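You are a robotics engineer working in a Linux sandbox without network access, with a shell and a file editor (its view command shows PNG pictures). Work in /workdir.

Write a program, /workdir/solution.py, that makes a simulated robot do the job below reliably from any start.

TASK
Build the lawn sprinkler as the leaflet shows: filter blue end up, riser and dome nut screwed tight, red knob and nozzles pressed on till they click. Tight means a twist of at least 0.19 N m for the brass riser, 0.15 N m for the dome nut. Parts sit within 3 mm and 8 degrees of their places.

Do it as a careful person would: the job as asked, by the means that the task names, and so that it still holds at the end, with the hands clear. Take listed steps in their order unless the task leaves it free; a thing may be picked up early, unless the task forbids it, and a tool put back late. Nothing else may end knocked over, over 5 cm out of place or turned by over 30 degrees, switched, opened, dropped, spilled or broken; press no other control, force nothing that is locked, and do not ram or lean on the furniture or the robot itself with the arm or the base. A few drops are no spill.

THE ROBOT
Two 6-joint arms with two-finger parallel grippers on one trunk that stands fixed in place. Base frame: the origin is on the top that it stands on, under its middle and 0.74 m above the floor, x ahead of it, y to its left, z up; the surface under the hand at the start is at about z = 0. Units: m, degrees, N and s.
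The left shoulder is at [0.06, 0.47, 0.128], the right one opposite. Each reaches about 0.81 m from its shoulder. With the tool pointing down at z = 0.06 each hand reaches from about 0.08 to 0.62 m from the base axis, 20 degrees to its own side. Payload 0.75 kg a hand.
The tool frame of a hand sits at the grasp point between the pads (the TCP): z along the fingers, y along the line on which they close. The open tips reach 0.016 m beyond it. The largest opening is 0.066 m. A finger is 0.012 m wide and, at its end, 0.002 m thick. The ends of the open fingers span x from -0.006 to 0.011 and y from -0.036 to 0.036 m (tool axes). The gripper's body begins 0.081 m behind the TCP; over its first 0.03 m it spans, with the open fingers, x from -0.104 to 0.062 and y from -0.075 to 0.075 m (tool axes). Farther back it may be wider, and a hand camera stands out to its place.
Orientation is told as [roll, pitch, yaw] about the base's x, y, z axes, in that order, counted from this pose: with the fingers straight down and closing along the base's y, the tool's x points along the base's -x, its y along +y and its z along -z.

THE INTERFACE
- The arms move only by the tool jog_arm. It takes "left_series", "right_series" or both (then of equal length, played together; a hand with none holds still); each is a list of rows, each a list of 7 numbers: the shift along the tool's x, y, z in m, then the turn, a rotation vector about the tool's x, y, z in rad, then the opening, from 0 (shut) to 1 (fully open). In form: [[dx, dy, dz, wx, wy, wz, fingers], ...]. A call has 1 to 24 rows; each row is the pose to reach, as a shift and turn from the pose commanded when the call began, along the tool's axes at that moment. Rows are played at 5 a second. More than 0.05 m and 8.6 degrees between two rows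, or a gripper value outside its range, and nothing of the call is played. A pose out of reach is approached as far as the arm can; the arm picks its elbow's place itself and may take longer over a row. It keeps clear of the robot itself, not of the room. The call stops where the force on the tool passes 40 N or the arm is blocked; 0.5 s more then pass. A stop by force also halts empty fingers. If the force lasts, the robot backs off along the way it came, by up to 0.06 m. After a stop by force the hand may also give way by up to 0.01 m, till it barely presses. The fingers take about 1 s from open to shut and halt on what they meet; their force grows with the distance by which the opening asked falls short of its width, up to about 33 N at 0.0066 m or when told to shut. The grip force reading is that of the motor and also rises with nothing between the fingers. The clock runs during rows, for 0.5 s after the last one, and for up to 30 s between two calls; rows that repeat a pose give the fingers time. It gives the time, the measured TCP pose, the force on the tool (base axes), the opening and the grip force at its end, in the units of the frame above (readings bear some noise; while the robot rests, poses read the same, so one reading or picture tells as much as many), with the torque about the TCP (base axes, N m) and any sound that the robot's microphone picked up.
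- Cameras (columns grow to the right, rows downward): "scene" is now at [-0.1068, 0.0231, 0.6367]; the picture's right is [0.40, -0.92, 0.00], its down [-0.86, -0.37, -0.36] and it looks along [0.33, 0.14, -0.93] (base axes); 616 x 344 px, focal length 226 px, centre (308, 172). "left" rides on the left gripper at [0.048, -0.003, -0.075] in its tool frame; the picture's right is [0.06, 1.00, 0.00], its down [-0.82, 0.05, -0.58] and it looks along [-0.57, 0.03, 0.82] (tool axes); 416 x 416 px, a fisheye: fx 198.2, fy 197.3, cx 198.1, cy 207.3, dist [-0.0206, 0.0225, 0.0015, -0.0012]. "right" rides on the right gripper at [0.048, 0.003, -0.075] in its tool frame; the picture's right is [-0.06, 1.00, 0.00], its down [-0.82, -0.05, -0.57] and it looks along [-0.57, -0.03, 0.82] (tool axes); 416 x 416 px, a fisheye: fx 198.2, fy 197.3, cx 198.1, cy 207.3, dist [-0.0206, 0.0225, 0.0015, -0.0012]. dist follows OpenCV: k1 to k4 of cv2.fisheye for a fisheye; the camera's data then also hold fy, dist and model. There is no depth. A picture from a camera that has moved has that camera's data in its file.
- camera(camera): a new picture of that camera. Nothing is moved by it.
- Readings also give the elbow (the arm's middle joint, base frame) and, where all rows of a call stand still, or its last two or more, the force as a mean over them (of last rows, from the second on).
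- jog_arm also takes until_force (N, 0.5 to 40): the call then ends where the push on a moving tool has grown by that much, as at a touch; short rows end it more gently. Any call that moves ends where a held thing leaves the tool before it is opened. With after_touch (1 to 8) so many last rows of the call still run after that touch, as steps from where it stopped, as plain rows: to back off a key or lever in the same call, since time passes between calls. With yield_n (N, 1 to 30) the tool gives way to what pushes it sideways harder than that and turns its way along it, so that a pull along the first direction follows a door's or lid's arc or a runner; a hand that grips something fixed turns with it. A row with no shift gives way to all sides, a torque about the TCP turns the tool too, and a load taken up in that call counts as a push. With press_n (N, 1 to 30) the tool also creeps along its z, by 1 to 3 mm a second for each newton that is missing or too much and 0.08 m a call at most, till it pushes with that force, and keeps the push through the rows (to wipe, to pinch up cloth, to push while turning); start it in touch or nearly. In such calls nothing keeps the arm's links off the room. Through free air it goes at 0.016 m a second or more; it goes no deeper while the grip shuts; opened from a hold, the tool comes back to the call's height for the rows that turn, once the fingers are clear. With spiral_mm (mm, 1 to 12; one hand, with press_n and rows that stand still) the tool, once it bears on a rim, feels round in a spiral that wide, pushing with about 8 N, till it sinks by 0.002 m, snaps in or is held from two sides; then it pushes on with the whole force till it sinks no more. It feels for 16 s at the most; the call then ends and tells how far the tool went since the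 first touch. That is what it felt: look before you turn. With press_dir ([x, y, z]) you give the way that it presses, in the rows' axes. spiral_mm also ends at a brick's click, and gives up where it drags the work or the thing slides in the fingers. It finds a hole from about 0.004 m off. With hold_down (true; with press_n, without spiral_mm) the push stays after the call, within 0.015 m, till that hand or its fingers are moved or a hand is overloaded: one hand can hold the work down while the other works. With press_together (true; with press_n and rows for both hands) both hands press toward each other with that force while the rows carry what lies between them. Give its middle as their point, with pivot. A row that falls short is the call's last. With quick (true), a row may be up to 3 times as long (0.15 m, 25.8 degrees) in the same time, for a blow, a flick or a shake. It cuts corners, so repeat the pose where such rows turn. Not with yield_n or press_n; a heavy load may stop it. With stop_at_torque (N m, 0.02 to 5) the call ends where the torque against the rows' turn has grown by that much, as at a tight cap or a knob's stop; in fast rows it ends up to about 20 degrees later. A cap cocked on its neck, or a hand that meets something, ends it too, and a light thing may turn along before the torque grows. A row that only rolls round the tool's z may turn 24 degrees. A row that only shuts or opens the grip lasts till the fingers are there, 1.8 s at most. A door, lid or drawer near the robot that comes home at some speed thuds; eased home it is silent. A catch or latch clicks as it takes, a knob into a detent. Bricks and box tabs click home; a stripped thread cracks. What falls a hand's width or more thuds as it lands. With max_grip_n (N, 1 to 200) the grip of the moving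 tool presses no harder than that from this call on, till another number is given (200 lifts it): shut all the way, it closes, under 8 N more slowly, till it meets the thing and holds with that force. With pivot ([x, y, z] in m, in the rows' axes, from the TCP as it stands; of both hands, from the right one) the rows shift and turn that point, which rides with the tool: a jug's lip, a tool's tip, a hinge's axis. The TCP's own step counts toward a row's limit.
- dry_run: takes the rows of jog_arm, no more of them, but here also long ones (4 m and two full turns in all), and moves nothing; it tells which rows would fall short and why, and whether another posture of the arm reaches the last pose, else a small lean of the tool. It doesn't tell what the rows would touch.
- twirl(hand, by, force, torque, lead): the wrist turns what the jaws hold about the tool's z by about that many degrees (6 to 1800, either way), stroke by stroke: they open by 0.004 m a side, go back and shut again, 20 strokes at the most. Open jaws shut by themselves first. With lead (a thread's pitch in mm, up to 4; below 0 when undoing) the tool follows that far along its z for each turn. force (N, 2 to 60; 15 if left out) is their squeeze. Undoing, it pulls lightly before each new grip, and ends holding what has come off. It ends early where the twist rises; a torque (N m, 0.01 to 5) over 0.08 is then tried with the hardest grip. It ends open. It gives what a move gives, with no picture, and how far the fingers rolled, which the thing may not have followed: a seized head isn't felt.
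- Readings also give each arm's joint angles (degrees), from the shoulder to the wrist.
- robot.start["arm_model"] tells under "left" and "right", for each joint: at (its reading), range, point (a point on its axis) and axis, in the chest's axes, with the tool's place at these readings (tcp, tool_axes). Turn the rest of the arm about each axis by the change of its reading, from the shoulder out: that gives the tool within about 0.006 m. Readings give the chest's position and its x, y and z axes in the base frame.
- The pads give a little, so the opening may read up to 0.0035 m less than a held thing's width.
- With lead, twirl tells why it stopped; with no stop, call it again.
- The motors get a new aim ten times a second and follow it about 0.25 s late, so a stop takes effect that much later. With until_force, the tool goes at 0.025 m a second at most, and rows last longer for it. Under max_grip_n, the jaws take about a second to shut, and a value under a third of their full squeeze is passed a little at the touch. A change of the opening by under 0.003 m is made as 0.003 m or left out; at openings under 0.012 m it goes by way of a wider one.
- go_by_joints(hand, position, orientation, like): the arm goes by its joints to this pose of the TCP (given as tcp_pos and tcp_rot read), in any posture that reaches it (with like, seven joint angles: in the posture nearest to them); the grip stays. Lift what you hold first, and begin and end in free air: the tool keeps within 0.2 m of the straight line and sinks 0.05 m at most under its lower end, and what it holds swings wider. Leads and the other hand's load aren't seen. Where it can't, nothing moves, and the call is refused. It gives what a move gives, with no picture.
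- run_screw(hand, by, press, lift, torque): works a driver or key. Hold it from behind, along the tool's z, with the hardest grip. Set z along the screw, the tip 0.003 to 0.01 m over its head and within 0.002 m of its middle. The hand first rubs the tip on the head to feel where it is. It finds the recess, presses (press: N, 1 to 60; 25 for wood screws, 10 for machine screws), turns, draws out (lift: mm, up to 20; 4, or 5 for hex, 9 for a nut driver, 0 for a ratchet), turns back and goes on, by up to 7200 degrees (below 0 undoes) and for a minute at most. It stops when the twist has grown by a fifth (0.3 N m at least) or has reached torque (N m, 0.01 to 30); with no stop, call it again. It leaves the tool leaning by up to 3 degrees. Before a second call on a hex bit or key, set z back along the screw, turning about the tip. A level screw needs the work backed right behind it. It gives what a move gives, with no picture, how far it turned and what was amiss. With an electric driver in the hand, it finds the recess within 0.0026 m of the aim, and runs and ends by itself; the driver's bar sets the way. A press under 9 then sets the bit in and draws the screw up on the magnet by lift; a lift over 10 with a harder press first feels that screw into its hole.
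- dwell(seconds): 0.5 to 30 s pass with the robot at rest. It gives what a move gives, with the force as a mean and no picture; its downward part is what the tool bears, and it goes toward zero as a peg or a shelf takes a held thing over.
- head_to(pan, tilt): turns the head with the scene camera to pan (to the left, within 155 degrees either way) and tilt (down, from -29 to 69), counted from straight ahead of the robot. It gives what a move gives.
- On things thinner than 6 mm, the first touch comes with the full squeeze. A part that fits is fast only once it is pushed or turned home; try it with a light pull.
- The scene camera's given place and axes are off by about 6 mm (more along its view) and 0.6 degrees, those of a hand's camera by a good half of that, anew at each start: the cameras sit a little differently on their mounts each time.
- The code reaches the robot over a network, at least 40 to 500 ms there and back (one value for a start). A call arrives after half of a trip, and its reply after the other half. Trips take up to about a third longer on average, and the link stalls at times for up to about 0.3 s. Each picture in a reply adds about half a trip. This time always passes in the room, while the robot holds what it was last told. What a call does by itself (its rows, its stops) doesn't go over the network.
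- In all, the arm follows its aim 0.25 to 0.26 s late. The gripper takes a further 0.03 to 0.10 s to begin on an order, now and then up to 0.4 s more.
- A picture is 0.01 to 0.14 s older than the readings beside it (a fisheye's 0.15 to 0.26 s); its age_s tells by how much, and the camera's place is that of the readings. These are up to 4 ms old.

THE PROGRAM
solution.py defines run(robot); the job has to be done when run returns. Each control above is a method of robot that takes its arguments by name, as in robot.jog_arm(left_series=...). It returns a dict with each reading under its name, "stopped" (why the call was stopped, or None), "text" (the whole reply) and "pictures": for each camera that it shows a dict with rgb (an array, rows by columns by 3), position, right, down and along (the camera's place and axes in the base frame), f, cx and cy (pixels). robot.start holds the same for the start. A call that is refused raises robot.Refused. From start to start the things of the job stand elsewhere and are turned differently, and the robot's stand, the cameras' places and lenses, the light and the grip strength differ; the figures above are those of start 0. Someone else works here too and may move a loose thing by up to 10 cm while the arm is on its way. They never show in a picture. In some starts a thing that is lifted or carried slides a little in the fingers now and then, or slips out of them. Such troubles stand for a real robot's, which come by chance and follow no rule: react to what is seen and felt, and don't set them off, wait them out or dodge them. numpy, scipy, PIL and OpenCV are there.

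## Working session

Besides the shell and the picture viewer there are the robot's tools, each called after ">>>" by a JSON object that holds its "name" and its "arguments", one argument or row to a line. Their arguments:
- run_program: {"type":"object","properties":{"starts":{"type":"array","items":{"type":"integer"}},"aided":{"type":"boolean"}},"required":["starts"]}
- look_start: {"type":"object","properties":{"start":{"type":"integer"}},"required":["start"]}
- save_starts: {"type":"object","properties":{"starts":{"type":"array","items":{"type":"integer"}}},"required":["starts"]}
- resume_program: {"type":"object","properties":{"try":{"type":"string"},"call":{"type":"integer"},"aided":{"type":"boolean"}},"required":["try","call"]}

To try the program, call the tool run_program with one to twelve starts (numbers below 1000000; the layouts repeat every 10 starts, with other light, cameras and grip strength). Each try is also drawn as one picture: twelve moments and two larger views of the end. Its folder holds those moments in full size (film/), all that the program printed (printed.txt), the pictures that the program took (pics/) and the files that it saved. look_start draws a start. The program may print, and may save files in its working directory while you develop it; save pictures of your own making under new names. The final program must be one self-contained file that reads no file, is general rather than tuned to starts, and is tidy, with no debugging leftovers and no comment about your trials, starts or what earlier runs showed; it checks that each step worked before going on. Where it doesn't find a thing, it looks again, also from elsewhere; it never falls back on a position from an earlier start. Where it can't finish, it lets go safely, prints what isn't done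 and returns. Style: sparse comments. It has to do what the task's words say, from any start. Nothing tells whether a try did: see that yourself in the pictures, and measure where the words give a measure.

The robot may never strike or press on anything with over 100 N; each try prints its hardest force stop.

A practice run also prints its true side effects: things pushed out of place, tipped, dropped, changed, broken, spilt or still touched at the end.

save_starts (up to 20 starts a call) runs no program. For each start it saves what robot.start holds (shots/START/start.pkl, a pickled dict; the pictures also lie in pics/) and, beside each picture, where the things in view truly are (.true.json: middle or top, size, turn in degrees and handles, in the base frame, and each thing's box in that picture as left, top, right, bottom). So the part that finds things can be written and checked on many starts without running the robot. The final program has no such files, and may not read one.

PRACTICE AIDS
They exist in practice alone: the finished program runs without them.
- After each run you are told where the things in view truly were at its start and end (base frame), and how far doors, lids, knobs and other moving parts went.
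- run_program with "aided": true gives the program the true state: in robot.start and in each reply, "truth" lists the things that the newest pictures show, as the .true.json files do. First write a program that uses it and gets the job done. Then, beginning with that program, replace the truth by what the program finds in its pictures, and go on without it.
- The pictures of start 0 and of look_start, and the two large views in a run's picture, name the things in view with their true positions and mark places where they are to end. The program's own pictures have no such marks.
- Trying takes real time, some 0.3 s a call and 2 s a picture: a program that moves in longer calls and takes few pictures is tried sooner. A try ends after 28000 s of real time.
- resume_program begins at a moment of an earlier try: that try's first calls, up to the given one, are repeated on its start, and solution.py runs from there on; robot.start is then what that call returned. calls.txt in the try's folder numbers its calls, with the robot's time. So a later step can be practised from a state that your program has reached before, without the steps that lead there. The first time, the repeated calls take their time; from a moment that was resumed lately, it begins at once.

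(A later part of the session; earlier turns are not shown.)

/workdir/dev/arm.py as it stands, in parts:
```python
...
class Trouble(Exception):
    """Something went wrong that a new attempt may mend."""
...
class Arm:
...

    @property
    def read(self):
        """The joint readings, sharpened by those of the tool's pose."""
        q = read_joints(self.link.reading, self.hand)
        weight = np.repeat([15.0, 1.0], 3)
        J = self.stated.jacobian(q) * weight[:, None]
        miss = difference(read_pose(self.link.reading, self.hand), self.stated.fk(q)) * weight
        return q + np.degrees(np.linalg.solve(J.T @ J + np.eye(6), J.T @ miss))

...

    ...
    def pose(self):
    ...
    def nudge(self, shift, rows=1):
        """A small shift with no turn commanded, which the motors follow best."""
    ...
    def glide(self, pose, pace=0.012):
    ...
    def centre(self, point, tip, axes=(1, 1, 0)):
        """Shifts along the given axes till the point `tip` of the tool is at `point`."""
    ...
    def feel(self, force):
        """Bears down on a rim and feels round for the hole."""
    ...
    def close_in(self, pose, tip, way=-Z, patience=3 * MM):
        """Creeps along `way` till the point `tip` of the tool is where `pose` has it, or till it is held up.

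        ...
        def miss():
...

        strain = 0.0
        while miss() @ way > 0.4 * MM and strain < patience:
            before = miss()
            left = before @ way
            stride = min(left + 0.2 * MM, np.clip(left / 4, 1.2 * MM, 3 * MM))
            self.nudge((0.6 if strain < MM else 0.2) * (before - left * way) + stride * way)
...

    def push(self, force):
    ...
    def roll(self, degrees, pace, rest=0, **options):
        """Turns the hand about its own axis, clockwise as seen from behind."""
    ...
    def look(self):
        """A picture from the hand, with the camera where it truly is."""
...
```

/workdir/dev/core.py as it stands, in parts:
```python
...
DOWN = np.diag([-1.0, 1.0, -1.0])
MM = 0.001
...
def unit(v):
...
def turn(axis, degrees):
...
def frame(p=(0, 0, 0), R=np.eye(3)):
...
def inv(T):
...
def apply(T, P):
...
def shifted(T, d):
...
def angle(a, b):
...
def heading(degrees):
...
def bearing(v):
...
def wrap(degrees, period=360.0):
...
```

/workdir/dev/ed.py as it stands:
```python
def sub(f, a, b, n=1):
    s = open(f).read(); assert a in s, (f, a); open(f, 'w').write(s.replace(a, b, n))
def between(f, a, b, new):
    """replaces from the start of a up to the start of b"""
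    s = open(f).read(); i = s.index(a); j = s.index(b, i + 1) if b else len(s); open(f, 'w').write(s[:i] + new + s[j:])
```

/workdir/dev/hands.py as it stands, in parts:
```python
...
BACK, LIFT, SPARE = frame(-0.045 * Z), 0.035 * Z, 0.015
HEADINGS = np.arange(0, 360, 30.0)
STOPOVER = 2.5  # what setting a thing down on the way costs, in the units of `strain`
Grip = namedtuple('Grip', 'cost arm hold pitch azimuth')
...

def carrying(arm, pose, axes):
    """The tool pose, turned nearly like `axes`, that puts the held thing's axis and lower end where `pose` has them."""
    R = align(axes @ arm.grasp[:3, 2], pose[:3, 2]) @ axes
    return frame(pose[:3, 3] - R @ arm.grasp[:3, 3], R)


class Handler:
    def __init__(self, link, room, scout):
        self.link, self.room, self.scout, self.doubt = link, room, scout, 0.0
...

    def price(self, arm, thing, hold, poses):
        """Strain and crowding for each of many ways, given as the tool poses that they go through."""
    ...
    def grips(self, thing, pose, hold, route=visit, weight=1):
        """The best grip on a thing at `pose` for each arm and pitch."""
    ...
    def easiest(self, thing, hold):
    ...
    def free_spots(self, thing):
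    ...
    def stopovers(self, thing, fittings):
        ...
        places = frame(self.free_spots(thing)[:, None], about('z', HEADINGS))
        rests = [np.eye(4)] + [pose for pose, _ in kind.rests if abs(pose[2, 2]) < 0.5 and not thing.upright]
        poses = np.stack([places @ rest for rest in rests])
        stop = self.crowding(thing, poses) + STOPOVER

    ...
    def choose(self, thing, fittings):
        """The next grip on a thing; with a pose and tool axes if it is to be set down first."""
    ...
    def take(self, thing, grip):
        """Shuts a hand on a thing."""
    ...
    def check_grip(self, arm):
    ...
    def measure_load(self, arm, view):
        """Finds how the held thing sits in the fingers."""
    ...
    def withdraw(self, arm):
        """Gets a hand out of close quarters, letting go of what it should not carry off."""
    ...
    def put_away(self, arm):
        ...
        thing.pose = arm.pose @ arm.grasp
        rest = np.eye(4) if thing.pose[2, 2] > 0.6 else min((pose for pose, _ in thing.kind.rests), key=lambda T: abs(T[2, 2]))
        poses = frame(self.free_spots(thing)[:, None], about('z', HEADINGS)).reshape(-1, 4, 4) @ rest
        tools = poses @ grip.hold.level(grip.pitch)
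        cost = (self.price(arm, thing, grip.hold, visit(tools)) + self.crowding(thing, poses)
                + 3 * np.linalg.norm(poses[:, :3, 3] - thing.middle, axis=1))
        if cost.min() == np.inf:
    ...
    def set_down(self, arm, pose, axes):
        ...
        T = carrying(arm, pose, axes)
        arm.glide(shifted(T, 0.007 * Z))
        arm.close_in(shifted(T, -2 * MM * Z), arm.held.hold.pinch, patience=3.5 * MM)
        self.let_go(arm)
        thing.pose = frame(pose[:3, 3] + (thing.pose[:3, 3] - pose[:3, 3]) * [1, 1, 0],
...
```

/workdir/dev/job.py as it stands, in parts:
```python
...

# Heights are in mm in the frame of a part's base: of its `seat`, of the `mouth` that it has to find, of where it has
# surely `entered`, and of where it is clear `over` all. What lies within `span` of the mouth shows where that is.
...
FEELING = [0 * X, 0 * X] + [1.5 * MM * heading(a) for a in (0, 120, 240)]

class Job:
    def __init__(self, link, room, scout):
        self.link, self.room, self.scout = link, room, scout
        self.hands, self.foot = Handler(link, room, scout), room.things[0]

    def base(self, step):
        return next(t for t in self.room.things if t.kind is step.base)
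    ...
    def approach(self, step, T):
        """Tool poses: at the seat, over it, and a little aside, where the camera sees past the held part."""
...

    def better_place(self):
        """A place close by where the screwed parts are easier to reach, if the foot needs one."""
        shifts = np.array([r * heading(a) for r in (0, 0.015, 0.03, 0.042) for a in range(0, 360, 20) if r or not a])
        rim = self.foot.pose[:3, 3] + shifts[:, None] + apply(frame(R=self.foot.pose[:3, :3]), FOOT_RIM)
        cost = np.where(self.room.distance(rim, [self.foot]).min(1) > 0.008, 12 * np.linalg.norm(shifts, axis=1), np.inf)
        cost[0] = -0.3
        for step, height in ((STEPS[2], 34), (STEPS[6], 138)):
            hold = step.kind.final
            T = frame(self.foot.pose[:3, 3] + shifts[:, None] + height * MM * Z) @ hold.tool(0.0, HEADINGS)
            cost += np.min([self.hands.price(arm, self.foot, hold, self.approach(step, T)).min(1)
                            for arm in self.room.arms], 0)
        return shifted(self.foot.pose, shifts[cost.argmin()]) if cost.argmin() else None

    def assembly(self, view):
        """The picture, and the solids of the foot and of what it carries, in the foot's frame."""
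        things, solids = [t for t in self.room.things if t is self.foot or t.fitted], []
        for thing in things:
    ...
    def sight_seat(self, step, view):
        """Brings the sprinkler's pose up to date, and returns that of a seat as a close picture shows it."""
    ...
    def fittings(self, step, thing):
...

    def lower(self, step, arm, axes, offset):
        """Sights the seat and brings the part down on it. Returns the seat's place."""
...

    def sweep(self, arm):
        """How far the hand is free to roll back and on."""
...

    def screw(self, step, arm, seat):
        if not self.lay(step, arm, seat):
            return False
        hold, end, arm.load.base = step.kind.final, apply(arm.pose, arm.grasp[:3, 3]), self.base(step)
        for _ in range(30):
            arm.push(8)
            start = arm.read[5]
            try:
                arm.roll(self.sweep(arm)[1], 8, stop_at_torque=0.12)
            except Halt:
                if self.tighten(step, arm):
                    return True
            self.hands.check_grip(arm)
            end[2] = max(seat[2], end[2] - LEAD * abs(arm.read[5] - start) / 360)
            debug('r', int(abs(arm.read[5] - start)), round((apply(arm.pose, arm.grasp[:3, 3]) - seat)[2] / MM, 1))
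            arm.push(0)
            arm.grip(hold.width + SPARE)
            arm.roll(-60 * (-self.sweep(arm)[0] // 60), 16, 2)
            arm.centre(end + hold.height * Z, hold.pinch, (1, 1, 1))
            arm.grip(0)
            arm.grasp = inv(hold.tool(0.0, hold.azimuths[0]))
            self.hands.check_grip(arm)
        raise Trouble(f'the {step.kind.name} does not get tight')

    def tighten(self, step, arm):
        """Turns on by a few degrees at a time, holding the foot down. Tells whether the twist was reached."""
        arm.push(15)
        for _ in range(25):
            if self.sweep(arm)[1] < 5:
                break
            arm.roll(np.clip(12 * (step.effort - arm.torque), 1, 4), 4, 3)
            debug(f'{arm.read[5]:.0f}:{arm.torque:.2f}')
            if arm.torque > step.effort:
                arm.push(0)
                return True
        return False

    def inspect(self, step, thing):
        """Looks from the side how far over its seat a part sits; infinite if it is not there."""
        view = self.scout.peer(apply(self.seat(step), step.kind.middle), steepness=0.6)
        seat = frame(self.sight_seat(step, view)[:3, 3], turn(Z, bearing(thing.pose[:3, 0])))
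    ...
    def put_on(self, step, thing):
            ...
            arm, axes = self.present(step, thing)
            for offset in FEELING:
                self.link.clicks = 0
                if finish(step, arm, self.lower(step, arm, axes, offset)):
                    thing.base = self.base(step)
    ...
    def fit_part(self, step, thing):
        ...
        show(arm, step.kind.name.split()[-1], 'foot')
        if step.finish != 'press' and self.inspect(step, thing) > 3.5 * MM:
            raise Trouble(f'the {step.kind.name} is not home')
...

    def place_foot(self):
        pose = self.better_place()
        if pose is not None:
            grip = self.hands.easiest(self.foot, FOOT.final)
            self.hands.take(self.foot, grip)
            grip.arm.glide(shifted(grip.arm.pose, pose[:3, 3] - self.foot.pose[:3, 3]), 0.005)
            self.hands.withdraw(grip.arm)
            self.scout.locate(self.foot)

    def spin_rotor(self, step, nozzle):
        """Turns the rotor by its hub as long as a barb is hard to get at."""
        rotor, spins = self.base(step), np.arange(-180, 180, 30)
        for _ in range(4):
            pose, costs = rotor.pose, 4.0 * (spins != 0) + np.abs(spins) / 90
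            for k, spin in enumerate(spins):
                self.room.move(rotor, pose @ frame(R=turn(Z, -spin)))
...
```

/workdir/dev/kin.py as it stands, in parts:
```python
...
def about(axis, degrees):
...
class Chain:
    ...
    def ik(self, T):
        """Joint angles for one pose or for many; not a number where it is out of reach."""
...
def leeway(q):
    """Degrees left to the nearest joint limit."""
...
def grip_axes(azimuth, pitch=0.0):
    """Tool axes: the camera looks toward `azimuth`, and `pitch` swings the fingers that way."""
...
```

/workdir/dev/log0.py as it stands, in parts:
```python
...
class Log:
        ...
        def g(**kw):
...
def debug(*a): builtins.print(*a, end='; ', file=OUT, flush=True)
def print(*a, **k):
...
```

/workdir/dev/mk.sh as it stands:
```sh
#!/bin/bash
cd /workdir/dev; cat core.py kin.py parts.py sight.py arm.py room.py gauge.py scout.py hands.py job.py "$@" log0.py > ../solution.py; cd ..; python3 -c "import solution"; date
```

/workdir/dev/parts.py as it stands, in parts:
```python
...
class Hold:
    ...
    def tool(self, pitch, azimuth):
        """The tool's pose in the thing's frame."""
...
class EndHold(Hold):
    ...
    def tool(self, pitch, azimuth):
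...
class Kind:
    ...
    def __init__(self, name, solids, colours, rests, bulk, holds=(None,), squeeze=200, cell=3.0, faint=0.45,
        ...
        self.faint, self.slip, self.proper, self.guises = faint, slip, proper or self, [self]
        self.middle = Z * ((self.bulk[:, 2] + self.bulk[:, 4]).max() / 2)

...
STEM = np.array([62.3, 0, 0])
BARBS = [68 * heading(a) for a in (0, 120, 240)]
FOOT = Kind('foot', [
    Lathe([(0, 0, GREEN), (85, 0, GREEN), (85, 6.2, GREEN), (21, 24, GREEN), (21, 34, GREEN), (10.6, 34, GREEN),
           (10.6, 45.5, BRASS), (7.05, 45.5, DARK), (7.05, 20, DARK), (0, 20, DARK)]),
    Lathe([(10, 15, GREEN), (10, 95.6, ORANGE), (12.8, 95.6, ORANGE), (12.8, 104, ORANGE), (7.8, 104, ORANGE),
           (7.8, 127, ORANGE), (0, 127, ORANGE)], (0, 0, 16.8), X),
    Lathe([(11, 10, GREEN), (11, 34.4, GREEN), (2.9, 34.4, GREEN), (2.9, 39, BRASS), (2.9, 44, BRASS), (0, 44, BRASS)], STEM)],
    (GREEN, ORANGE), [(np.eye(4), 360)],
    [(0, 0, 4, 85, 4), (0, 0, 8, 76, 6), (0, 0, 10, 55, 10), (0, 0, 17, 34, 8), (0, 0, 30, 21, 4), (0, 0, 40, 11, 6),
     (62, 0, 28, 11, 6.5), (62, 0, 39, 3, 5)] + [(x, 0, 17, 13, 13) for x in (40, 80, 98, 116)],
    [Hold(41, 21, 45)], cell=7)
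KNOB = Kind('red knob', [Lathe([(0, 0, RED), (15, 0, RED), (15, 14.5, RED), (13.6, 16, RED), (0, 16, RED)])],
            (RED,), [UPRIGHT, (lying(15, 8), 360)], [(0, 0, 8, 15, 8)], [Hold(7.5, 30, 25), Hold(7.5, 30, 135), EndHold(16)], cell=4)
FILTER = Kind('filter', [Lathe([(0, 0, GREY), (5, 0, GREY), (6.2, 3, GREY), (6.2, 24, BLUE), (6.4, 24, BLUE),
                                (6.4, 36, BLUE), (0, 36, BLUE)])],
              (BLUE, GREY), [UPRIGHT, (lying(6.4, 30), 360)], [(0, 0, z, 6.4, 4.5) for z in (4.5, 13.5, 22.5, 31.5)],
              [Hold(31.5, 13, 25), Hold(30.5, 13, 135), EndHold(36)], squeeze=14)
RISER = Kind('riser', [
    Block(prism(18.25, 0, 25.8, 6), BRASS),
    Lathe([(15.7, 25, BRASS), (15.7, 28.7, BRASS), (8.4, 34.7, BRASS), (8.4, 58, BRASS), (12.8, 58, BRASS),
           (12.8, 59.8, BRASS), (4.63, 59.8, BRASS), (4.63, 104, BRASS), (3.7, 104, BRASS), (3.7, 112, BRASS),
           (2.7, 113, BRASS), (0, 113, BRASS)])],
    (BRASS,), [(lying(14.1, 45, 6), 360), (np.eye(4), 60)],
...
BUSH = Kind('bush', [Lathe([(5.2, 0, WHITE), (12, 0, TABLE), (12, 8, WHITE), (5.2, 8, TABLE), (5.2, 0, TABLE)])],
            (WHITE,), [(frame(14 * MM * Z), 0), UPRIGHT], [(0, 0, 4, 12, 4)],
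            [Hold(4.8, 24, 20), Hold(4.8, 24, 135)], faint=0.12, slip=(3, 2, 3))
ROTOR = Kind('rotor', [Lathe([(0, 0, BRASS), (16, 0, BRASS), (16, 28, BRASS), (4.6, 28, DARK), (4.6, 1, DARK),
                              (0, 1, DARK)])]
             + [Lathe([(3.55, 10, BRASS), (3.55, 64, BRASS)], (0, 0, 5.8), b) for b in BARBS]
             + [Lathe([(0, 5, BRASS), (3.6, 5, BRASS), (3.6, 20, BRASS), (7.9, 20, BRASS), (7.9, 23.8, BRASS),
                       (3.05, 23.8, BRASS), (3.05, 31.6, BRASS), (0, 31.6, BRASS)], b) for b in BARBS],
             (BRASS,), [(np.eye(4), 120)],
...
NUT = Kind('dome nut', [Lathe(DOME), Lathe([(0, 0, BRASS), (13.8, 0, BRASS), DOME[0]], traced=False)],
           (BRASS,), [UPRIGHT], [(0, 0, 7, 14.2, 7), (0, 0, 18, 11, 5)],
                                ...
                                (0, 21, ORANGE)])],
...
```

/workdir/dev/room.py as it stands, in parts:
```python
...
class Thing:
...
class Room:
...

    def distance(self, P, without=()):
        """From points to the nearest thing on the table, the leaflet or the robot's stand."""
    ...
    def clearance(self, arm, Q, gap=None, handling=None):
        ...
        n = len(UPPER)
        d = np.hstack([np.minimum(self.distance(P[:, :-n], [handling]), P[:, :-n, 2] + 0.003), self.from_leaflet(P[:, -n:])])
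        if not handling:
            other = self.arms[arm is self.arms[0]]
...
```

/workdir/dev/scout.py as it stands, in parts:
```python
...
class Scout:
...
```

```bash
cd /workdir/dev; export PYTHONPATH=$PYTHONPATH:.; python3 - <<'E'
from ed import *
# ---- room: the foot's cone as ground
sub('parts.py', """    [(0, 0, 4, 85, 4), (0, 0, 8, 76, 6), (0, 0, 10, 55, 10), (0, 0, 17, 34, 8), (0, 0, 30, 21, 4), (0, 0, 40, 11, 6),
     (62, 0, 28, 11, 6.5), (62, 0, 39, 3, 5)] + [(x, 0, 17, 13, 13) for x in (40, 80, 98, 116)],""",
"""    [(0, 0, 3, 85, 3), (0, 0, 30, 21, 4), (0, 0, 40, 11, 6), (62, 0, 28, 11, 6.5), (62, 0, 39, 3, 5)]
    + [(x, 0, 17, 10.5, 10) for x in (28, 42, 76, 88)] + [(x, 0, 17, 13, 13) for x in (101, 116)],""")
sub('parts.py', "        self.middle = Z * (", "        self.stops = [np.eye(4)] + [pose for pose, _ in rests if abs(pose[2, 2]) < 0.5]\n        self.middle = Z * (")
sub('room.py', "    def distance(self, P, without=()):", '''    def ground(self, P):
        """Height of the table, or of the foot's cone, under points."""
        r = np.linalg.norm(P[..., :2] - self.things[0].pose[:2, 3], axis=-1)
        return np.interp(r, [0.021, 0.085, 0.0851], [0.024, 0.0062, 0])

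    def distance(self, P, without=()):''')
sub('room.py', """        d = np.hstack([np.minimum(self.distance(P[:, :-n], [handling]), P[:, :-n, 2] + 0.003), self.from_leaflet(P[:, -n:])])
""", """        d = np.minimum(self.distance(P, [handling]), P[..., 2] - self.ground(P) + 0.003)
        d[:, -n:] = self.from_leaflet(P[:, -n:])
""")
# ---- arm
sub('arm.py', """        strain = 0.0
        while miss() @ way > 0.4 * MM and strain < patience:""", """        strain, whole = 0.0, miss() @ way
        while miss() @ way > 0.4 * MM and strain < patience:""")
sub('arm.py', "np.clip(left / 4, 1.2 * MM, 3 * MM))", "np.clip(min(left / 4, (whole - left) / 3), 1.2 * MM, 3 * MM))")
sub('arm.py', """    @property
    def gap(self):""", '''    @property
    def end(self):
        """Where the lower end of the held thing is."""
        return apply(self.pose, self.grasp[:3, 3])

    @property
    def gap(self):''')
# ---- hands
between('hands.py', 'def carrying(', 'class Handler', '''def carrying(arm, pose, axes):
    """The tool pose, turned nearly like `axes`, that puts the held thing's axis where `pose` has it."""
    axis, point = axes @ arm.grasp[:3, 2], arm.held.hold.height * Z
    R = turn(np.cross(axis, pose[:3, 2]), min(angle(axis, pose[:3, 2]), ASKEW)) @ axes
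    return frame(apply(pose, point) - R @ apply(arm.grasp, point), R)


''')
sub('hands.py', "STOPOVER = 2.5", "ASKEW = 14  # degrees that the hand can make up for\nSTOPOVER = 2.5")
sub('hands.py', """        rests = [np.eye(4)] + [pose for pose, _ in kind.rests if abs(pose[2, 2]) < 0.5 and not thing.upright]
        poses = np.stack([places @ rest for rest in rests])
""", """        poses = np.stack([places @ rest for rest in kind.stops[:1 if thing.upright else None]])
""")
between('hands.py', "        rest = np.eye(4) if thing.pose", "        tools = poses", """        places = frame(self.free_spots(thing)[:, None], about('z', HEADINGS)).reshape(-1, 4, 4)
        poses = np.vstack([places @ rest for rest in thing.kind.stops])
""")
sub('hands.py', "+ 3 * np.linalg.norm(poses[:, :3, 3] - thing.middle, axis=1))", "+ 3 * np.linalg.norm(poses[:, :3, 3] - thing.middle, axis=1) - poses[:, 2, 2])")
sub('hands.py', """        arm.glide(shifted(T, 0.007 * Z))
        arm.close_in(shifted(T, -2 * MM * Z), arm.held.hold.pinch, patience=3.5 * MM)
""", """        balls, radii = body(arm, arm.chain.ik(T), arm.gap, False)
        T = shifted(T, max(0, (radii - balls[0, :, 2]).max()) * Z)
        with suppress(Halt):
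            arm.glide(shifted(T, 0.009 * Z))
        with suppress(Halt):
            arm.close_in(shifted(T, -2 * MM * Z), arm.held.hold.pinch, patience=3.5 * MM)
""")
# ---- job
between('job.py', '# Heights are in mm', 'class Job', '''# Heights are in mm in the frame of a part's base: of its `seat`, of the `mouth` that it has to find and of where it has
# surely `entered`. What lies within `span` of the mouth shows where that is.
# A screwed part draws itself down by `travel`, and is turned till the twist reads `torque`.
Step = namedtuple('Step', 'kind base seat mouth entered span finish travel torque', defaults=(0, 0))
STEPS = [Step(KNOB, FOOT, STEM + 36 * Z, 44, 40, 12, 'press'),
         Step(FILTER, FOOT, 22 * Z, 45.5, 38, 14, 'lay'),
         Step(RISER, FOOT, 34 * Z, 45.5, 42.5, 18, 'screw', 5.3, 0.36),
         Step(BUSH, RISER, 60 * Z, 113, 98, 25, 'lay'),
         Step(ROTOR, RISER, 68 * Z, 113, 98, 25, 'lay'),
         Step(BUSH, ROTOR, 28 * Z, 45, 35, 30, 'lay'),
         Step(NUT, RISER, 105.5 * Z, 113, 117, 12, 'screw', 7, 0.29)] + [
    Step(NOZZLE, ROTOR, barb + 23.8 * Z, 31.6, None, 16, 'slip_on') for barb in BARBS]
FOOT_RIM = np.array([85 * heading(a) for a in range(0, 360, 15)] + [(x, y, 0) for x in (100, 127) for y in (-12, 12)]) * MM
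LEAD = 1.35 * MM
TRIALS = np.array([(0, 0, 0), (0, 0, 0), (0, 1, 0), (0, -1, 0), (1.2, 0, 0), (-1.2, 0, 0)]) * MM


''')
sub('job.py', "self.hands, self.foot = Handler(link, room, scout), room.things[0]\n", "self.hands, self.foot = Handler(link, room, scout), room.things[0]\n        self.home = self.foot.pose[:3, 3]\n")
between('job.py', '    def better_place(', '    def assembly(', '''    def better_place(self):
        """A place near its first one where the foot should stand for the screwed parts to be within reach."""
        places = np.array([self.foot.pose[:3, 3]] + [self.home + r * heading(a) for r in (0.015, 0.03, 0.042)
                                                     for a in range(0, 360, 20)])
        rim = places[:, None] + apply(frame(R=self.foot.pose[:3, :3]), FOOT_RIM)
        cost = 10 * np.linalg.norm(places - self.home, axis=1)
        cost[1:] += np.where(self.room.distance(rim[1:], [self.foot]).min(1) > 0.008, 0.4, np.inf)
        near = places[:, None, None] + 0.005 * heading(np.arange(0, 360, 90)).T[:, None]
        for step, height in ((STEPS[2], 34), (STEPS[6], 138)):
            hold = step.kind.final
            poses = self.approach(step, frame(near + height * MM * Z) @ hold.tool(0.0, HEADINGS))
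            prices = np.min([self.hands.price(arm, self.foot, hold, poses).min(2) for arm in self.room.arms], 0)
            cost += np.minimum(prices, 6).mean(1)
        return places[cost.argmin()] if cost.argmin() else None

''')
between('job.py', '    def lower(', '    def sweep(', '''    def lower(self, step, arm, axes, trial):
        """Sights the seat and brings the part down on it, off by `trial` outward and sideways. Returns the seat's place."""
        view = arm.look()
        self.hands.measure_load(arm, view)
        if angle(axes @ arm.grasp[:3, 2], Z) > ASKEW:
            raise Trouble(f'the {step.kind.name} sits askew in the fingers')
        seat, tip = self.sight_seat(step, view), arm.grasp[:3, 3]
        outward = self.base(step).pose[:3, :3] @ turn(Z, bearing(step.seat))
        seat = shifted(seat, outward @ (trial - 2.6 * MM * X * (step.kind is NOZZLE)))
        T = frame(seat[:3, 3] - axes @ tip, axes) if step.finish == 'screw' else carrying(arm, seat, axes)
        gate = shifted(self.approach(step, T)[1], -0.007 * Z)
        for _ in range(3):
            arm.glide(shifted(gate, 0.013 * Z), 0.008)
            arm.close_in(gate, tip, patience=0.008)
            if np.linalg.norm((arm.end - seat[:3, 3])[:2]) < 0.7 * MM:
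                break
        debug('gate', ((arm.end - seat[:3, 3]) / MM).round(1)[:2])
        self.hands.check_grip(arm)
        left = arm.close_in(T, tip)
        debug('left', ((arm.end - seat[:3, 3]) / MM).round(1))
        if step.finish == 'screw' and left < 1.5 * MM:
            raise Trouble(f'the {step.kind.name} met no thread')
        return seat[:3, 3]

    def lay(self, step, arm, seat):
        """Feels for the hole if the part is caught on the rim. Like each step's `finish`, tells whether it went on."""
        def height():
            return (arm.end - seat)[2] / MM + step.seat[2]

        if height() > min(step.entered, step.mouth - 3):
            arm.feel(8)
            debug('felt', ((arm.end - seat) / MM).round(1))
        arm.push(0)
        self.hands.check_grip(arm)
        return height() < step.entered

    def drive_home(self, arm, going):
        """Pushes harder and harder till the part clicks, as long as `going` holds for the force."""
        for force in (9, 13, 17, 21, 25, 30):
            if not self.link.clicks:
                arm.push(force)
                debug(force, round(arm.end[2] / MM, 1), self.link.clicks)
                if not going(force):
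                    break
        arm.push(0)
        return self.link.clicks > 0

    def press(self, step, arm, seat):
        return self.lay(step, arm, seat) and self.drive_home(arm, lambda force: True)

    def slip_on(self, step, arm, seat):
        """Slides a nozzle outward over its barb till it catches.

        The rotor rocks and spins freely, so a barb that is met squarely is knocked aside."""
        def outward():
            return (arm.end - self.foot.pose[:3, 3]) * [1, 1, 0]

        arm.push(5)
        start, heights = np.linalg.norm(outward()), [arm.end[2]] * 2
        for _ in range(16):
            arm.nudge((1.1 * unit(outward()) - 0.12 * Z) * MM)
            heights.append(arm.end[2])
            gone = np.linalg.norm(outward()) - start
            debug(f'{gone / MM:.1f},{(heights[-1] - heights[0]) / MM:.1f}')
            if gone > 6.5 * MM or (gone > MM and heights[-1] < min(heights[0], heights[-3]) - 0.65 * MM):
                break
        return self.drive_home(arm, lambda force: heights[0] - arm.end[2] > (force - 4) / 5 * MM)

''')
between('job.py', '    def screw(', '    def inspect(', '''    def screw(self, step, arm, seat):
        if not self.lay(step, arm, seat):
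            return False
        hold, arm.load.base = step.kind.final, self.base(step)
        end = np.r_[arm.end[:2], seat[2] + step.travel * MM]
        for stroke in range(24):
            force, start = 4 if stroke % 8 > 1 else 8, arm.read[5]
            arm.push(force)
            try:
                arm.roll(self.sweep(arm)[1], 8, stop_at_torque=0.12)
            except Halt:
                if self.tighten(step, arm):
                    return True
            self.hands.check_grip(arm)
            end[2] = max(seat[2], end[2] - LEAD * abs(arm.read[5] - start) / 360)
            debug('r', int(abs(arm.read[5] - start)), round((arm.end - seat)[2] / MM, 1))
            arm.push(0)
            arm.grip(hold.width + SPARE)
            arm.roll(-60 * (-self.sweep(arm)[0] // 60), 16, 2)
            arm.centre(end + hold.height * Z, hold.pinch, (1, 1, 1))
            arm.grip(0)
            arm.grasp = inv(hold.tool(0.0, hold.azimuths[0]))
            self.hands.check_grip(arm)
        raise Trouble(f'the {step.kind.name} does not get tight')

    def tighten(self, step, arm):
        """Turns on by a few degrees at a time, holding the foot down. Tells whether the part is tight.

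        It is also once the fingers keep slipping at a twist well over the one asked for."""
        arm.push(15)
        twists = [0.0] * 8
        while len(twists) < 33 and self.sweep(arm)[1] >= 5:
            arm.roll(np.clip(12 * (step.torque - arm.torque), 1, 4), 4, 3)
            debug(f'{arm.read[5]:.0f}:{arm.torque:.2f}')
            twists.append(arm.torque)
            if arm.torque > step.torque or min(twists[-8:]) > 0.75 * step.torque:
                arm.push(0)
                return True
        return False

''')
sub('job.py', "            for offset in FEELING:\n", "            for trial in TRIALS:\n")
sub('job.py', "self.lower(step, arm, axes, offset))", "self.lower(step, arm, axes, trial))")
sub('job.py', "        if step.finish != 'press' and self.inspect", "        if step.finish in ('lay', 'screw') and self.inspect")
between('job.py', '    def place_foot(', '    def spin_rotor(', '''    def place_foot(self):
        for _ in range(3):
            place = self.better_place()
            if place is None:
                return
            debug('drag', (place - self.home)[:2] / MM, (self.foot.pose[:3, 3] - self.home)[:2] / MM)
            grip = self.hands.easiest(self.foot, FOOT.final)
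            self.hands.take(self.foot, grip)
            grip.arm.glide(shifted(grip.arm.pose, place - self.foot.pose[:3, 3]), 0.005)
            grip.arm.centre(place, grip.arm.grasp[:3, 3])
            grip.arm.push(0)
            self.hands.withdraw(grip.arm)
            self.scout.locate(self.foot)

''')
E
python3 - <<'E'
from ed import *
between('plan.py', 'def simulate(', "if __name__", '''def simulate(k, jitter=0, seed=0):
    link, room = world(k, jitter, seed); job = Job(link, room, None); H = job.hands; out = []; t0 = time.time()
    def go(arm, T):
        try: room.hand_over(arm); room.go(arm, arm.chain.ik(T))
        except Trouble: out.append('NOWAY'); arm.q = arm.chain.ik(T)
    p = job.better_place()
    if p is not None: out.append(f'drag{((p - job.home)[:2] * 100).round()}'); job.foot.pose = frame(p, job.foot.pose[:3, :3])
    for n, step in enumerate(STEPS):
        loose = [t for t in room.things if t.kind is step.kind and not t.fitted]
        thing = min(loose, key=lambda t: min([grip.cost for hold in t.kind.holds[:1] for grip in H.grips(t, t.pose, hold).values()] + [99]))
        out.append(thing.kind.name.split()[-1][:3])
        if step.kind is NOZZLE:
            rotor = job.base(step); pose = rotor.pose; best = []
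            for spin in range(0, 360, 30):
                room.move(rotor, pose @ frame(R=turn(Z, spin))); best.append(min([g.cost for g in job.fittings(step, thing).values()] + [99]) + 4 * bool(spin))
            room.move(rotor, pose @ frame(R=turn(Z, 30 * np.argmin(best))))
            if np.argmin(best): out.append('spin')
        fit_ = job.fittings(step, thing)
        if not fit_: out.append('NOFIT')
        else:
            for _ in range(4):
                try: g, pose, axes = H.choose(thing, fit_)
                except Trouble: out.append(f'NOGRIP{(thing.middle[:2] * 100).round(1)}'); break
                a = g.arm; T = thing.pose @ g.hold.tool(g.pitch, g.azimuth); a.gap = g.hold.width + SPARE; a.opening = 0
                go(a, T @ BACK); a.load, a.held, a.grasp, a.q = thing, g, inv(T) @ thing.pose, a.chain.ik(shifted(T, LIFT))
                out.append(f'{a.hand[0].upper()}{g.pitch:.0f}' + f'({g.cost:.0f})' * bool(g.cost > 3))
                if pose is None:
                    f = fit_[a, g.pitch]; T = carrying(a, job.seat(step), grip_axes(f.azimuth, f.pitch)); go(a, job.approach(step, T)[2]); out.append(f'={f.cost / 4:.1f}'); a.load = None; a.q = a.chain.ik(job.approach(step, T)[1]); break
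                T = carrying(a, pose, axes); go(a, shifted(T, LIFT)); thing.pose = T @ a.grasp; a.load = None; a.q = a.chain.ik(T @ BACK)
                out.append('>' + ('' if thing.upright else 'ly'))
            else: out.append('LOOP')
        thing.pose, thing.fitted, thing.base = job.seat(step), True, job.base(step); out.append('|')
    print(k, f'{time.time() - t0:.0f}s', ' '.join(out), flush=True)
''')
E
(python3 plan.py 0 2 3 4 5 > /tmp/p1 2>&1 &  python3 plan.py 6 7 8 9 1 > /tmp/p2 2>&1; wait); cat /tmp/p1 /tmp/p2
```

```text
0 20s drag[4. 0.] kno R-17 =1.1 | fil R-17 =1.7 | ris R-130 >ly L-45 > L0 =1.1 | bus R-17 =1.6 | rot L-10 =0.7 | bus R-17 =2.0 | nut L0 =1.2 | noz L-90 >ly L-45 > L-5 =0.7 | noz L-90 >ly L-45 > L-10 =0.9 | noz L45 > L-17 =1.2 |
2 33s kno R-17 =0.8 | fil R45(3) > R-5 =1.1 | ris R90 >ly R55 > R0 =0.7 | bus R35 > R-10 =0.9 | rot L-10 =0.6 | bus R45 > R-10 =1.3 | nut R0 =0.8 | noz L-45 > L-5 =0.7 | noz L-90 >ly L-45 > L-5 =0.8 | noz L-110 >ly R-45 > R-5 =0.8 |
3 38s drag[-3.  3.] kno R0 > L-5 =0.5 | fil R-5 > L-5 =0.8 | ris R-90 >ly L55 > L0 =0.5 | bus R25 > L-10 =0.8 | rot L-25 =0.8 | bus R25 > L-10 =1.1 | nut R0 > L0 =0.8 | noz L-90 >ly L-45 > L-17 =0.8 | noz L55 > L0 =0.6 | noz L-110 >ly L45 > L-10 =0.7 |
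4 43s kno L-5 =0.5 | fil L-90 >ly L-45 > L0 =0.8 | ris L-90 >ly L-45 > L0 =0.5 | bus R0 > L-5 =0.7 | rot L-5 =0.5 | bus R-5 > L-5 =1.1 | nut L-17 > L0 =0.6 | noz R55 > L-10 =0.7 | noz L-110 >ly L-45 > L0 =0.6 | noz L-45 > L-5 =0.6 |
5 21s kno R-17 =0.7 | fil R-17 =1.2 | ris R-90 >ly L-45 > L0 =0.6 | bus R-17 =1.0 | rot L-10 =0.6 | bus R-17 =1.3 | nut R35 > L17 > L0 =0.7 | noz L90 >ly L45 > L0 =0.6 | noz NOGRIP[7.5 1. ] | noz NOGRIP[ 9.9 34.5] |
6 15s kno L-17 =0.9 | fil L-5 =1.0 | ris L-90 >ly L55 > L0 =0.7 | bus L-10 =0.9 | rot R-45 > L-10 =0.6 | bus L-10 =1.2 | nut L-17 > L0 =0.8 | noz NOGRIP[ 3.7 16.5] | noz NOGRIP[-1.9 21.1] | noz NOGRIP[ 9.3 -2.2] |
7 12s kno R0 =0.5 | fil R-5 =0.9 | ris R90 >ly R-45 > R0 =0.6 | bus R-5 =0.8 | rot L-25 =1.0 | bus R-10 =1.2 | nut R0 =0.7 | noz L90 >ly L45 > R-10 =0.7 | noz L-45 > R-10 =0.8 | noz L110 >ly R-45 > R-5 =0.7 |
8 24s kno R-45 > L-5 =0.6 | fil R-45 > L-5 =0.9 | ris R55 > L0 =0.5 | bus R-17 > L-5 =0.8 | rot L-35 > L-5 =0.5 | bus R-25 > L-10 =1.1 | nut R-5 > L0 =0.6 | noz L90 >ly L-45 > L0 =0.6 | noz L-90 >ly L45 > L-5 =0.6 | noz L-45 > L-5 =0.7 |
9 32s kno L-5 =0.5 | fil R-25 =1.4 | ris R55 > L0 =0.5 | bus R-17 > L-5 =0.7 | rot L0 =0.5 | bus R-17 > L-10 =1.1 | nut R17 > L0 =0.6 | noz L90 >ly L-45 > L-5 =0.6 | noz L130 >ly L-45 > L0 =0.6 | noz NOGRIP[66.3  7.6] |
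1 29s kno R0 > L-10 =0.5 | fil R-25 =1.5 | ris R110 >ly L-45 > L0 =0.5 | bus L-10 =0.8 | rot L0 =0.5 | bus L-25 > L0 =1.1 | nut R-5 > L0 =0.6 | noz L110 >ly L-45 > L-5 =0.6 | noz L90 >ly L-45 > L0 =0.6 | noz R55 > L-5 =0.7 |
```

```bash
cd /workdir/dev; export PYTHONPATH=$PYTHONPATH:.; cat > /tmp/d.py <<'E'
from plan import *
for k, where in ((5, (7.5, 1)), (5, (9.9, 34.5)), (6, (3.7, 16.5)), (6, (-1.9, 21.1)), (6, (9.3, -2.2)), (9, (66.3, 7.6))):
    link, room = world(k); thing = min(room.things, key=lambda t: np.linalg.norm(t.middle[:2] * 100 - where))
    room.things = [t for t in room.things if t.kind in (FOOT, NOZZLE, BOARD)]
    near = sorted((round(100 * np.linalg.norm(t.middle - thing.middle)), t.kind.name) for t in room.things if t is not thing)[:2]
    print(k, where, 'axis', round(bearing(thing.pose[:3, 2])), near, 'leaf', None if room.leaflet is None else (room.leaflet[:2, 3], round(bearing(room.leaflet[:3, 0]))))
    for arm in room.arms:
        # general grips: closing direction horizontal-ish at yaw, tool leaning
        rows = []
        yaw, lean, tip = np.meshgrid(np.arange(0, 360, 5.), np.arange(-75, 76, 5.), np.arange(-40, 41, 10.), indexing='ij')
        R = about('z', yaw) @ about('x', tip) @ about('y', lean) @ DOWN
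        T = frame(thing.middle - R @ NOZZLE.final.pinch, R).reshape(-1, 4, 4); yaw, lean, tip = yaw.ravel(), lean.ravel(), tip.ravel()
        Q = arm.chain.ik(np.stack([T, T @ BACK, shifted(T, LIFT)])); free = np.nan_to_num(leeway(Q), nan=-99); ok = free[0] > 0
        if not ok.any(): print('  ', arm.hand, 'unreachable', free[0].max().round(1)); continue
        c = np.full(len(T), -1.0); c[ok] = room.clearance(arm, Q[0][ok], 0.031, thing); skew = np.abs(wrap(yaw - bearing(thing.pose[:3, 2]), 180))
        merit = np.minimum(free.min(0), (c * 1000) - 0.5)
        for name, m in (('side', skew < 3), ('side15', skew < 18), ('side30', skew < 33), ('end', skew > 87), ('any', skew > -1)):
            for flat in (True, False):
                mm = np.where(m & ok & ((tip == 0) | (not flat)), merit - np.abs(tip) / 100, -999); j = mm.argmax()
                if mm[j] > -30 and (flat or tip[j]): rows.append(f'{name}: sk{skew[j]:.0f} ln{lean[j]:.0f} tp{tip[j]:.0f} free{free[:, j].round().astype(int)} c{c[j] * 1000:.0f}')
        print('  ', arm.hand, ' | '.join(rows))
E
python3 /tmp/d.py; sed -n 60,90p kin.py
```

```text
5 (7.5, 1) axis 111 [(23, 'foot'), (34, 'nozzle')] leaf (array([ 0.18, -0.3 ]), 60)
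   left side: sk1 ln-55 tp40 free[ 1 -5  1] c6 | side15: sk14 ln-55 tp40 free[4 7 4] c6 | side30: sk31 ln-55 tp-40 free[ 7 12  7] c6 | end: sk89 ln-50 tp0 free[ 6 11  6] c6 | any: sk84 ln-50 tp0 free[ 6 10  6] c6
   right side: sk1 ln-55 tp40 free[ 7 12  7] c6 | side15: sk14 ln-55 tp0 free[3 8 3] c2 | side15: sk14 ln-55 tp20 free[ 6 11  6] c6 | side30: sk29 ln-55 tp0 free[ 6 11  6] c5 | side30: sk24 ln-55 tp10 free[ 6 11  6] c6 | end: sk89 ln-55 tp0 free[2 2 2] c-26 | end: sk89 ln-50 tp-40 free[ 5 10  5] c6 | any: sk34 ln-55 tp0 free[ 6 11  6] c6
5 (9.9, 34.5) axis -157 [(6, 'nozzle'), (34, 'nozzle')] leaf (array([ 0.18, -0.3 ]), 60)
   left side: sk2 ln55 tp0 free[16 23 17] c-29 | side: sk2 ln45 tp-40 free[26 33 27] c-1 | side15: sk13 ln50 tp0 free[20 27 21] c-18 | side15: sk13 ln40 tp-40 free[23 25 23] c3 | side30: sk28 ln50 tp0 free[25 32 26] c-6 | side30: sk28 ln30 tp-40 free[14 15 14] c6 | end: sk88 ln40 tp0 free[5 6 5] c6 | end: sk88 ln25 tp10 free[9 9 9] c7 | any: sk78 ln25 tp0 free[9 9 9] c7
   right unreachable -99.0
6 (3.7, 16.5) axis 54 [(7, 'nozzle'), (17, 'foot')] leaf (array([0.53, 0.07]), 119)
   left side: sk1 ln-50 tp0 free[ 6 11  6] c6 | side: sk1 ln-45 tp-10 free[ 6 15  6] c6 | side15: sk14 ln-45 tp0 free[ 7 15  7] c6 | side30: sk29 ln-45 tp0 free[ 9 16  9] c6 | end: sk89 ln-55 tp0 free[0 3 0] c-10 | end: sk89 ln-45 tp40 free[ 7 12  7] c6 | any: sk29 ln-45 tp0 free[ 9 16  9] c6
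   right any: sk84 ln-75 tp0 free[0 5 0] c-26
6 (-1.9, 21.1) axis -81 [(7, 'nozzle'), (23, 'foot')] leaf (array([0.53, 0.07]), 119)
   left side15: sk14 ln-55 tp-40 free[1 2 2] c6 | side30: sk29 ln-55 tp-40 free[ 6 13  6] c6 | end: sk89 ln-50 tp0 free[ 3 11  3] c6 | end: sk89 ln-55 tp10 free[ 7 16  7] c6 | any: sk79 ln-55 tp0 free[ 7 16  7] c6
   right unreachable -6.3
6 (9.3, -2.2) axis 41 [(20, 'nozzle'), (21, 'foot')] leaf (array([0.53, 0.07]), 119)
   left side: sk1 ln-50 tp0 free[ 6 11  6] c6 | side15: sk16 ln-50 tp0 free[ 7 11  7] c6 | side30: sk16 ln-50 tp0 free[ 7 11  7] c6 | end: sk89 ln-55 tp40 free[5 7 5] c6 | any: sk16 ln-50 tp0 free[ 7 11  7] c6
   right side: sk1 ln-45 tp-40 free[6 9 6] c6 | side15: sk16 ln-50 tp0 free[3 6 3] c6 | side15: sk16 ln-45 tp-30 free[ 7 10  7] c6 | side30: sk31 ln-50 tp0 free[6 9 6] c6 | side30: sk31 ln-45 tp-10 free[6 9 6] c6 | end: sk89 ln-50 tp0 free[ 7 12  7] c6 | end: sk89 ln-45 tp10 free[ 7 11  7] c6 | any: sk56 ln-45 tp0 free[ 7 11  7] c6
9 (66.3, 7.6) axis -137 [(14, 'nozzle'), (29, 'foot')] leaf (array([0.14, 0.25]), -52)
   left end: sk88 ln55 tp0 free[ 1 -1  3] c-27 | any: sk87 ln-65 tp0 free[5 8 5] c-27
   right unreachable -99.0
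                      np.arccos(np.clip(W[..., 2, 2], -1, 1)),
                      np.arctan2(W[..., 2, 1], -W[..., 2, 0]) * self.sense], -1)
        return np.where(np.abs(c)[..., None] < 1, np.degrees(q), np.nan)


def leeway(q):
    """Degrees left to the nearest joint limit."""
    return np.nan_to_num(np.minimum(q - LIMITS[:, 0], LIMITS[:, 1] - q).min(-1), nan=-99)


def read_pose(reading, hand):
    return frame(reading[hand + '_tcp_pos'],
                 Rot.from_euler('xyz', reading[hand + '_tcp_rot'], degrees=True).as_matrix() @ DOWN)


def read_joints(reading, hand):
    return np.delete(np.array(reading[hand + '_joint angles'], float), 2)


def grip_axes(azimuth, pitch=0.0):
    """Tool axes: the camera looks toward `azimuth`, and `pitch` swings the fingers that way."""
    return about('z', azimuth) @ about('y', -pitch) @ DOWN
```

```bash
cd /workdir/dev; export PYTHONPATH=$PYTHONPATH:.; python3 - <<'E'
from tools import *
LAY = pickle.load(open('layouts.pkl', 'rb'))
print([(t['name'].split()[-1], [int(c * 1000) for c in t['centre'][:2]], t['yaw']) for t in LAY[9]])
for s in (9, 19, 29, 39):
    T = {}
    for f in glob.glob(f'/workdir/shots/{s}/pics/*.true.json'):
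        d = json.load(open(f)); d = d if isinstance(d, list) else d['things']
        for t in d:
            if 'nozzle' in t['name'] or 'leaf' in t['name']: T[tuple(t['centre'])] = (t['name'].split()[-1], t['yaw'])
    print(s, T)
ims = [np.asarray(start(s)['pictures'][c]['rgb']) for s in (9,) for c in ('scene', 'left', 'right')]
grid(ims, 3)
E
```

```text
[('foot', [392, 111], 42.0), ('filter', [517, -15], -118.0), ('bush', [146, -129], 73.0), ('bush', [161, -81], 73.0), ('rotor', [479, 415], -113.0), ('riser', [149, -260], 157.0), ('nozzle', [609, 204], 141.0), ('nozzle', [315, 211], 143.0), ('nozzle', [663, 76], 43.0), ('nut', [470, 7], -120.0), ('knob', [203, 71], 150.0), ('leaflet', [142, 254], 38.0), ('board', [161, -79], 73.0)]
9 {(0.609, 0.204, 0.008): ('nozzle', 141.0), (0.315, 0.211, 0.008): ('nozzle', 143.0), (0.663, 0.076, 0.008): ('nozzle', 43.0), (0.142, 0.254, 0.133): ('leaflet', 37.0)}
19 {(0.609, 0.204, 0.008): ('nozzle', 141.0), (0.315, 0.211, 0.008): ('nozzle', 143.0), (0.663, 0.076, 0.008): ('nozzle', 43.0), (0.142, 0.254, 0.133): ('leaflet', 38.0)}
29 {(0.609, 0.204, 0.008): ('nozzle', 141.0), (0.315, 0.211, 0.008): ('nozzle', 143.0), (0.663, 0.076, 0.008): ('nozzle', 43.0), (0.142, 0.254, 0.133): ('leaflet', 37.0)}
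39 {(0.315, 0.211, 0.008): ('nozzle', 143.0), (0.663, 0.076, 0.008): ('nozzle', 43.0), (0.142, 0.254, 0.133): ('leaflet', 38.0)}
```

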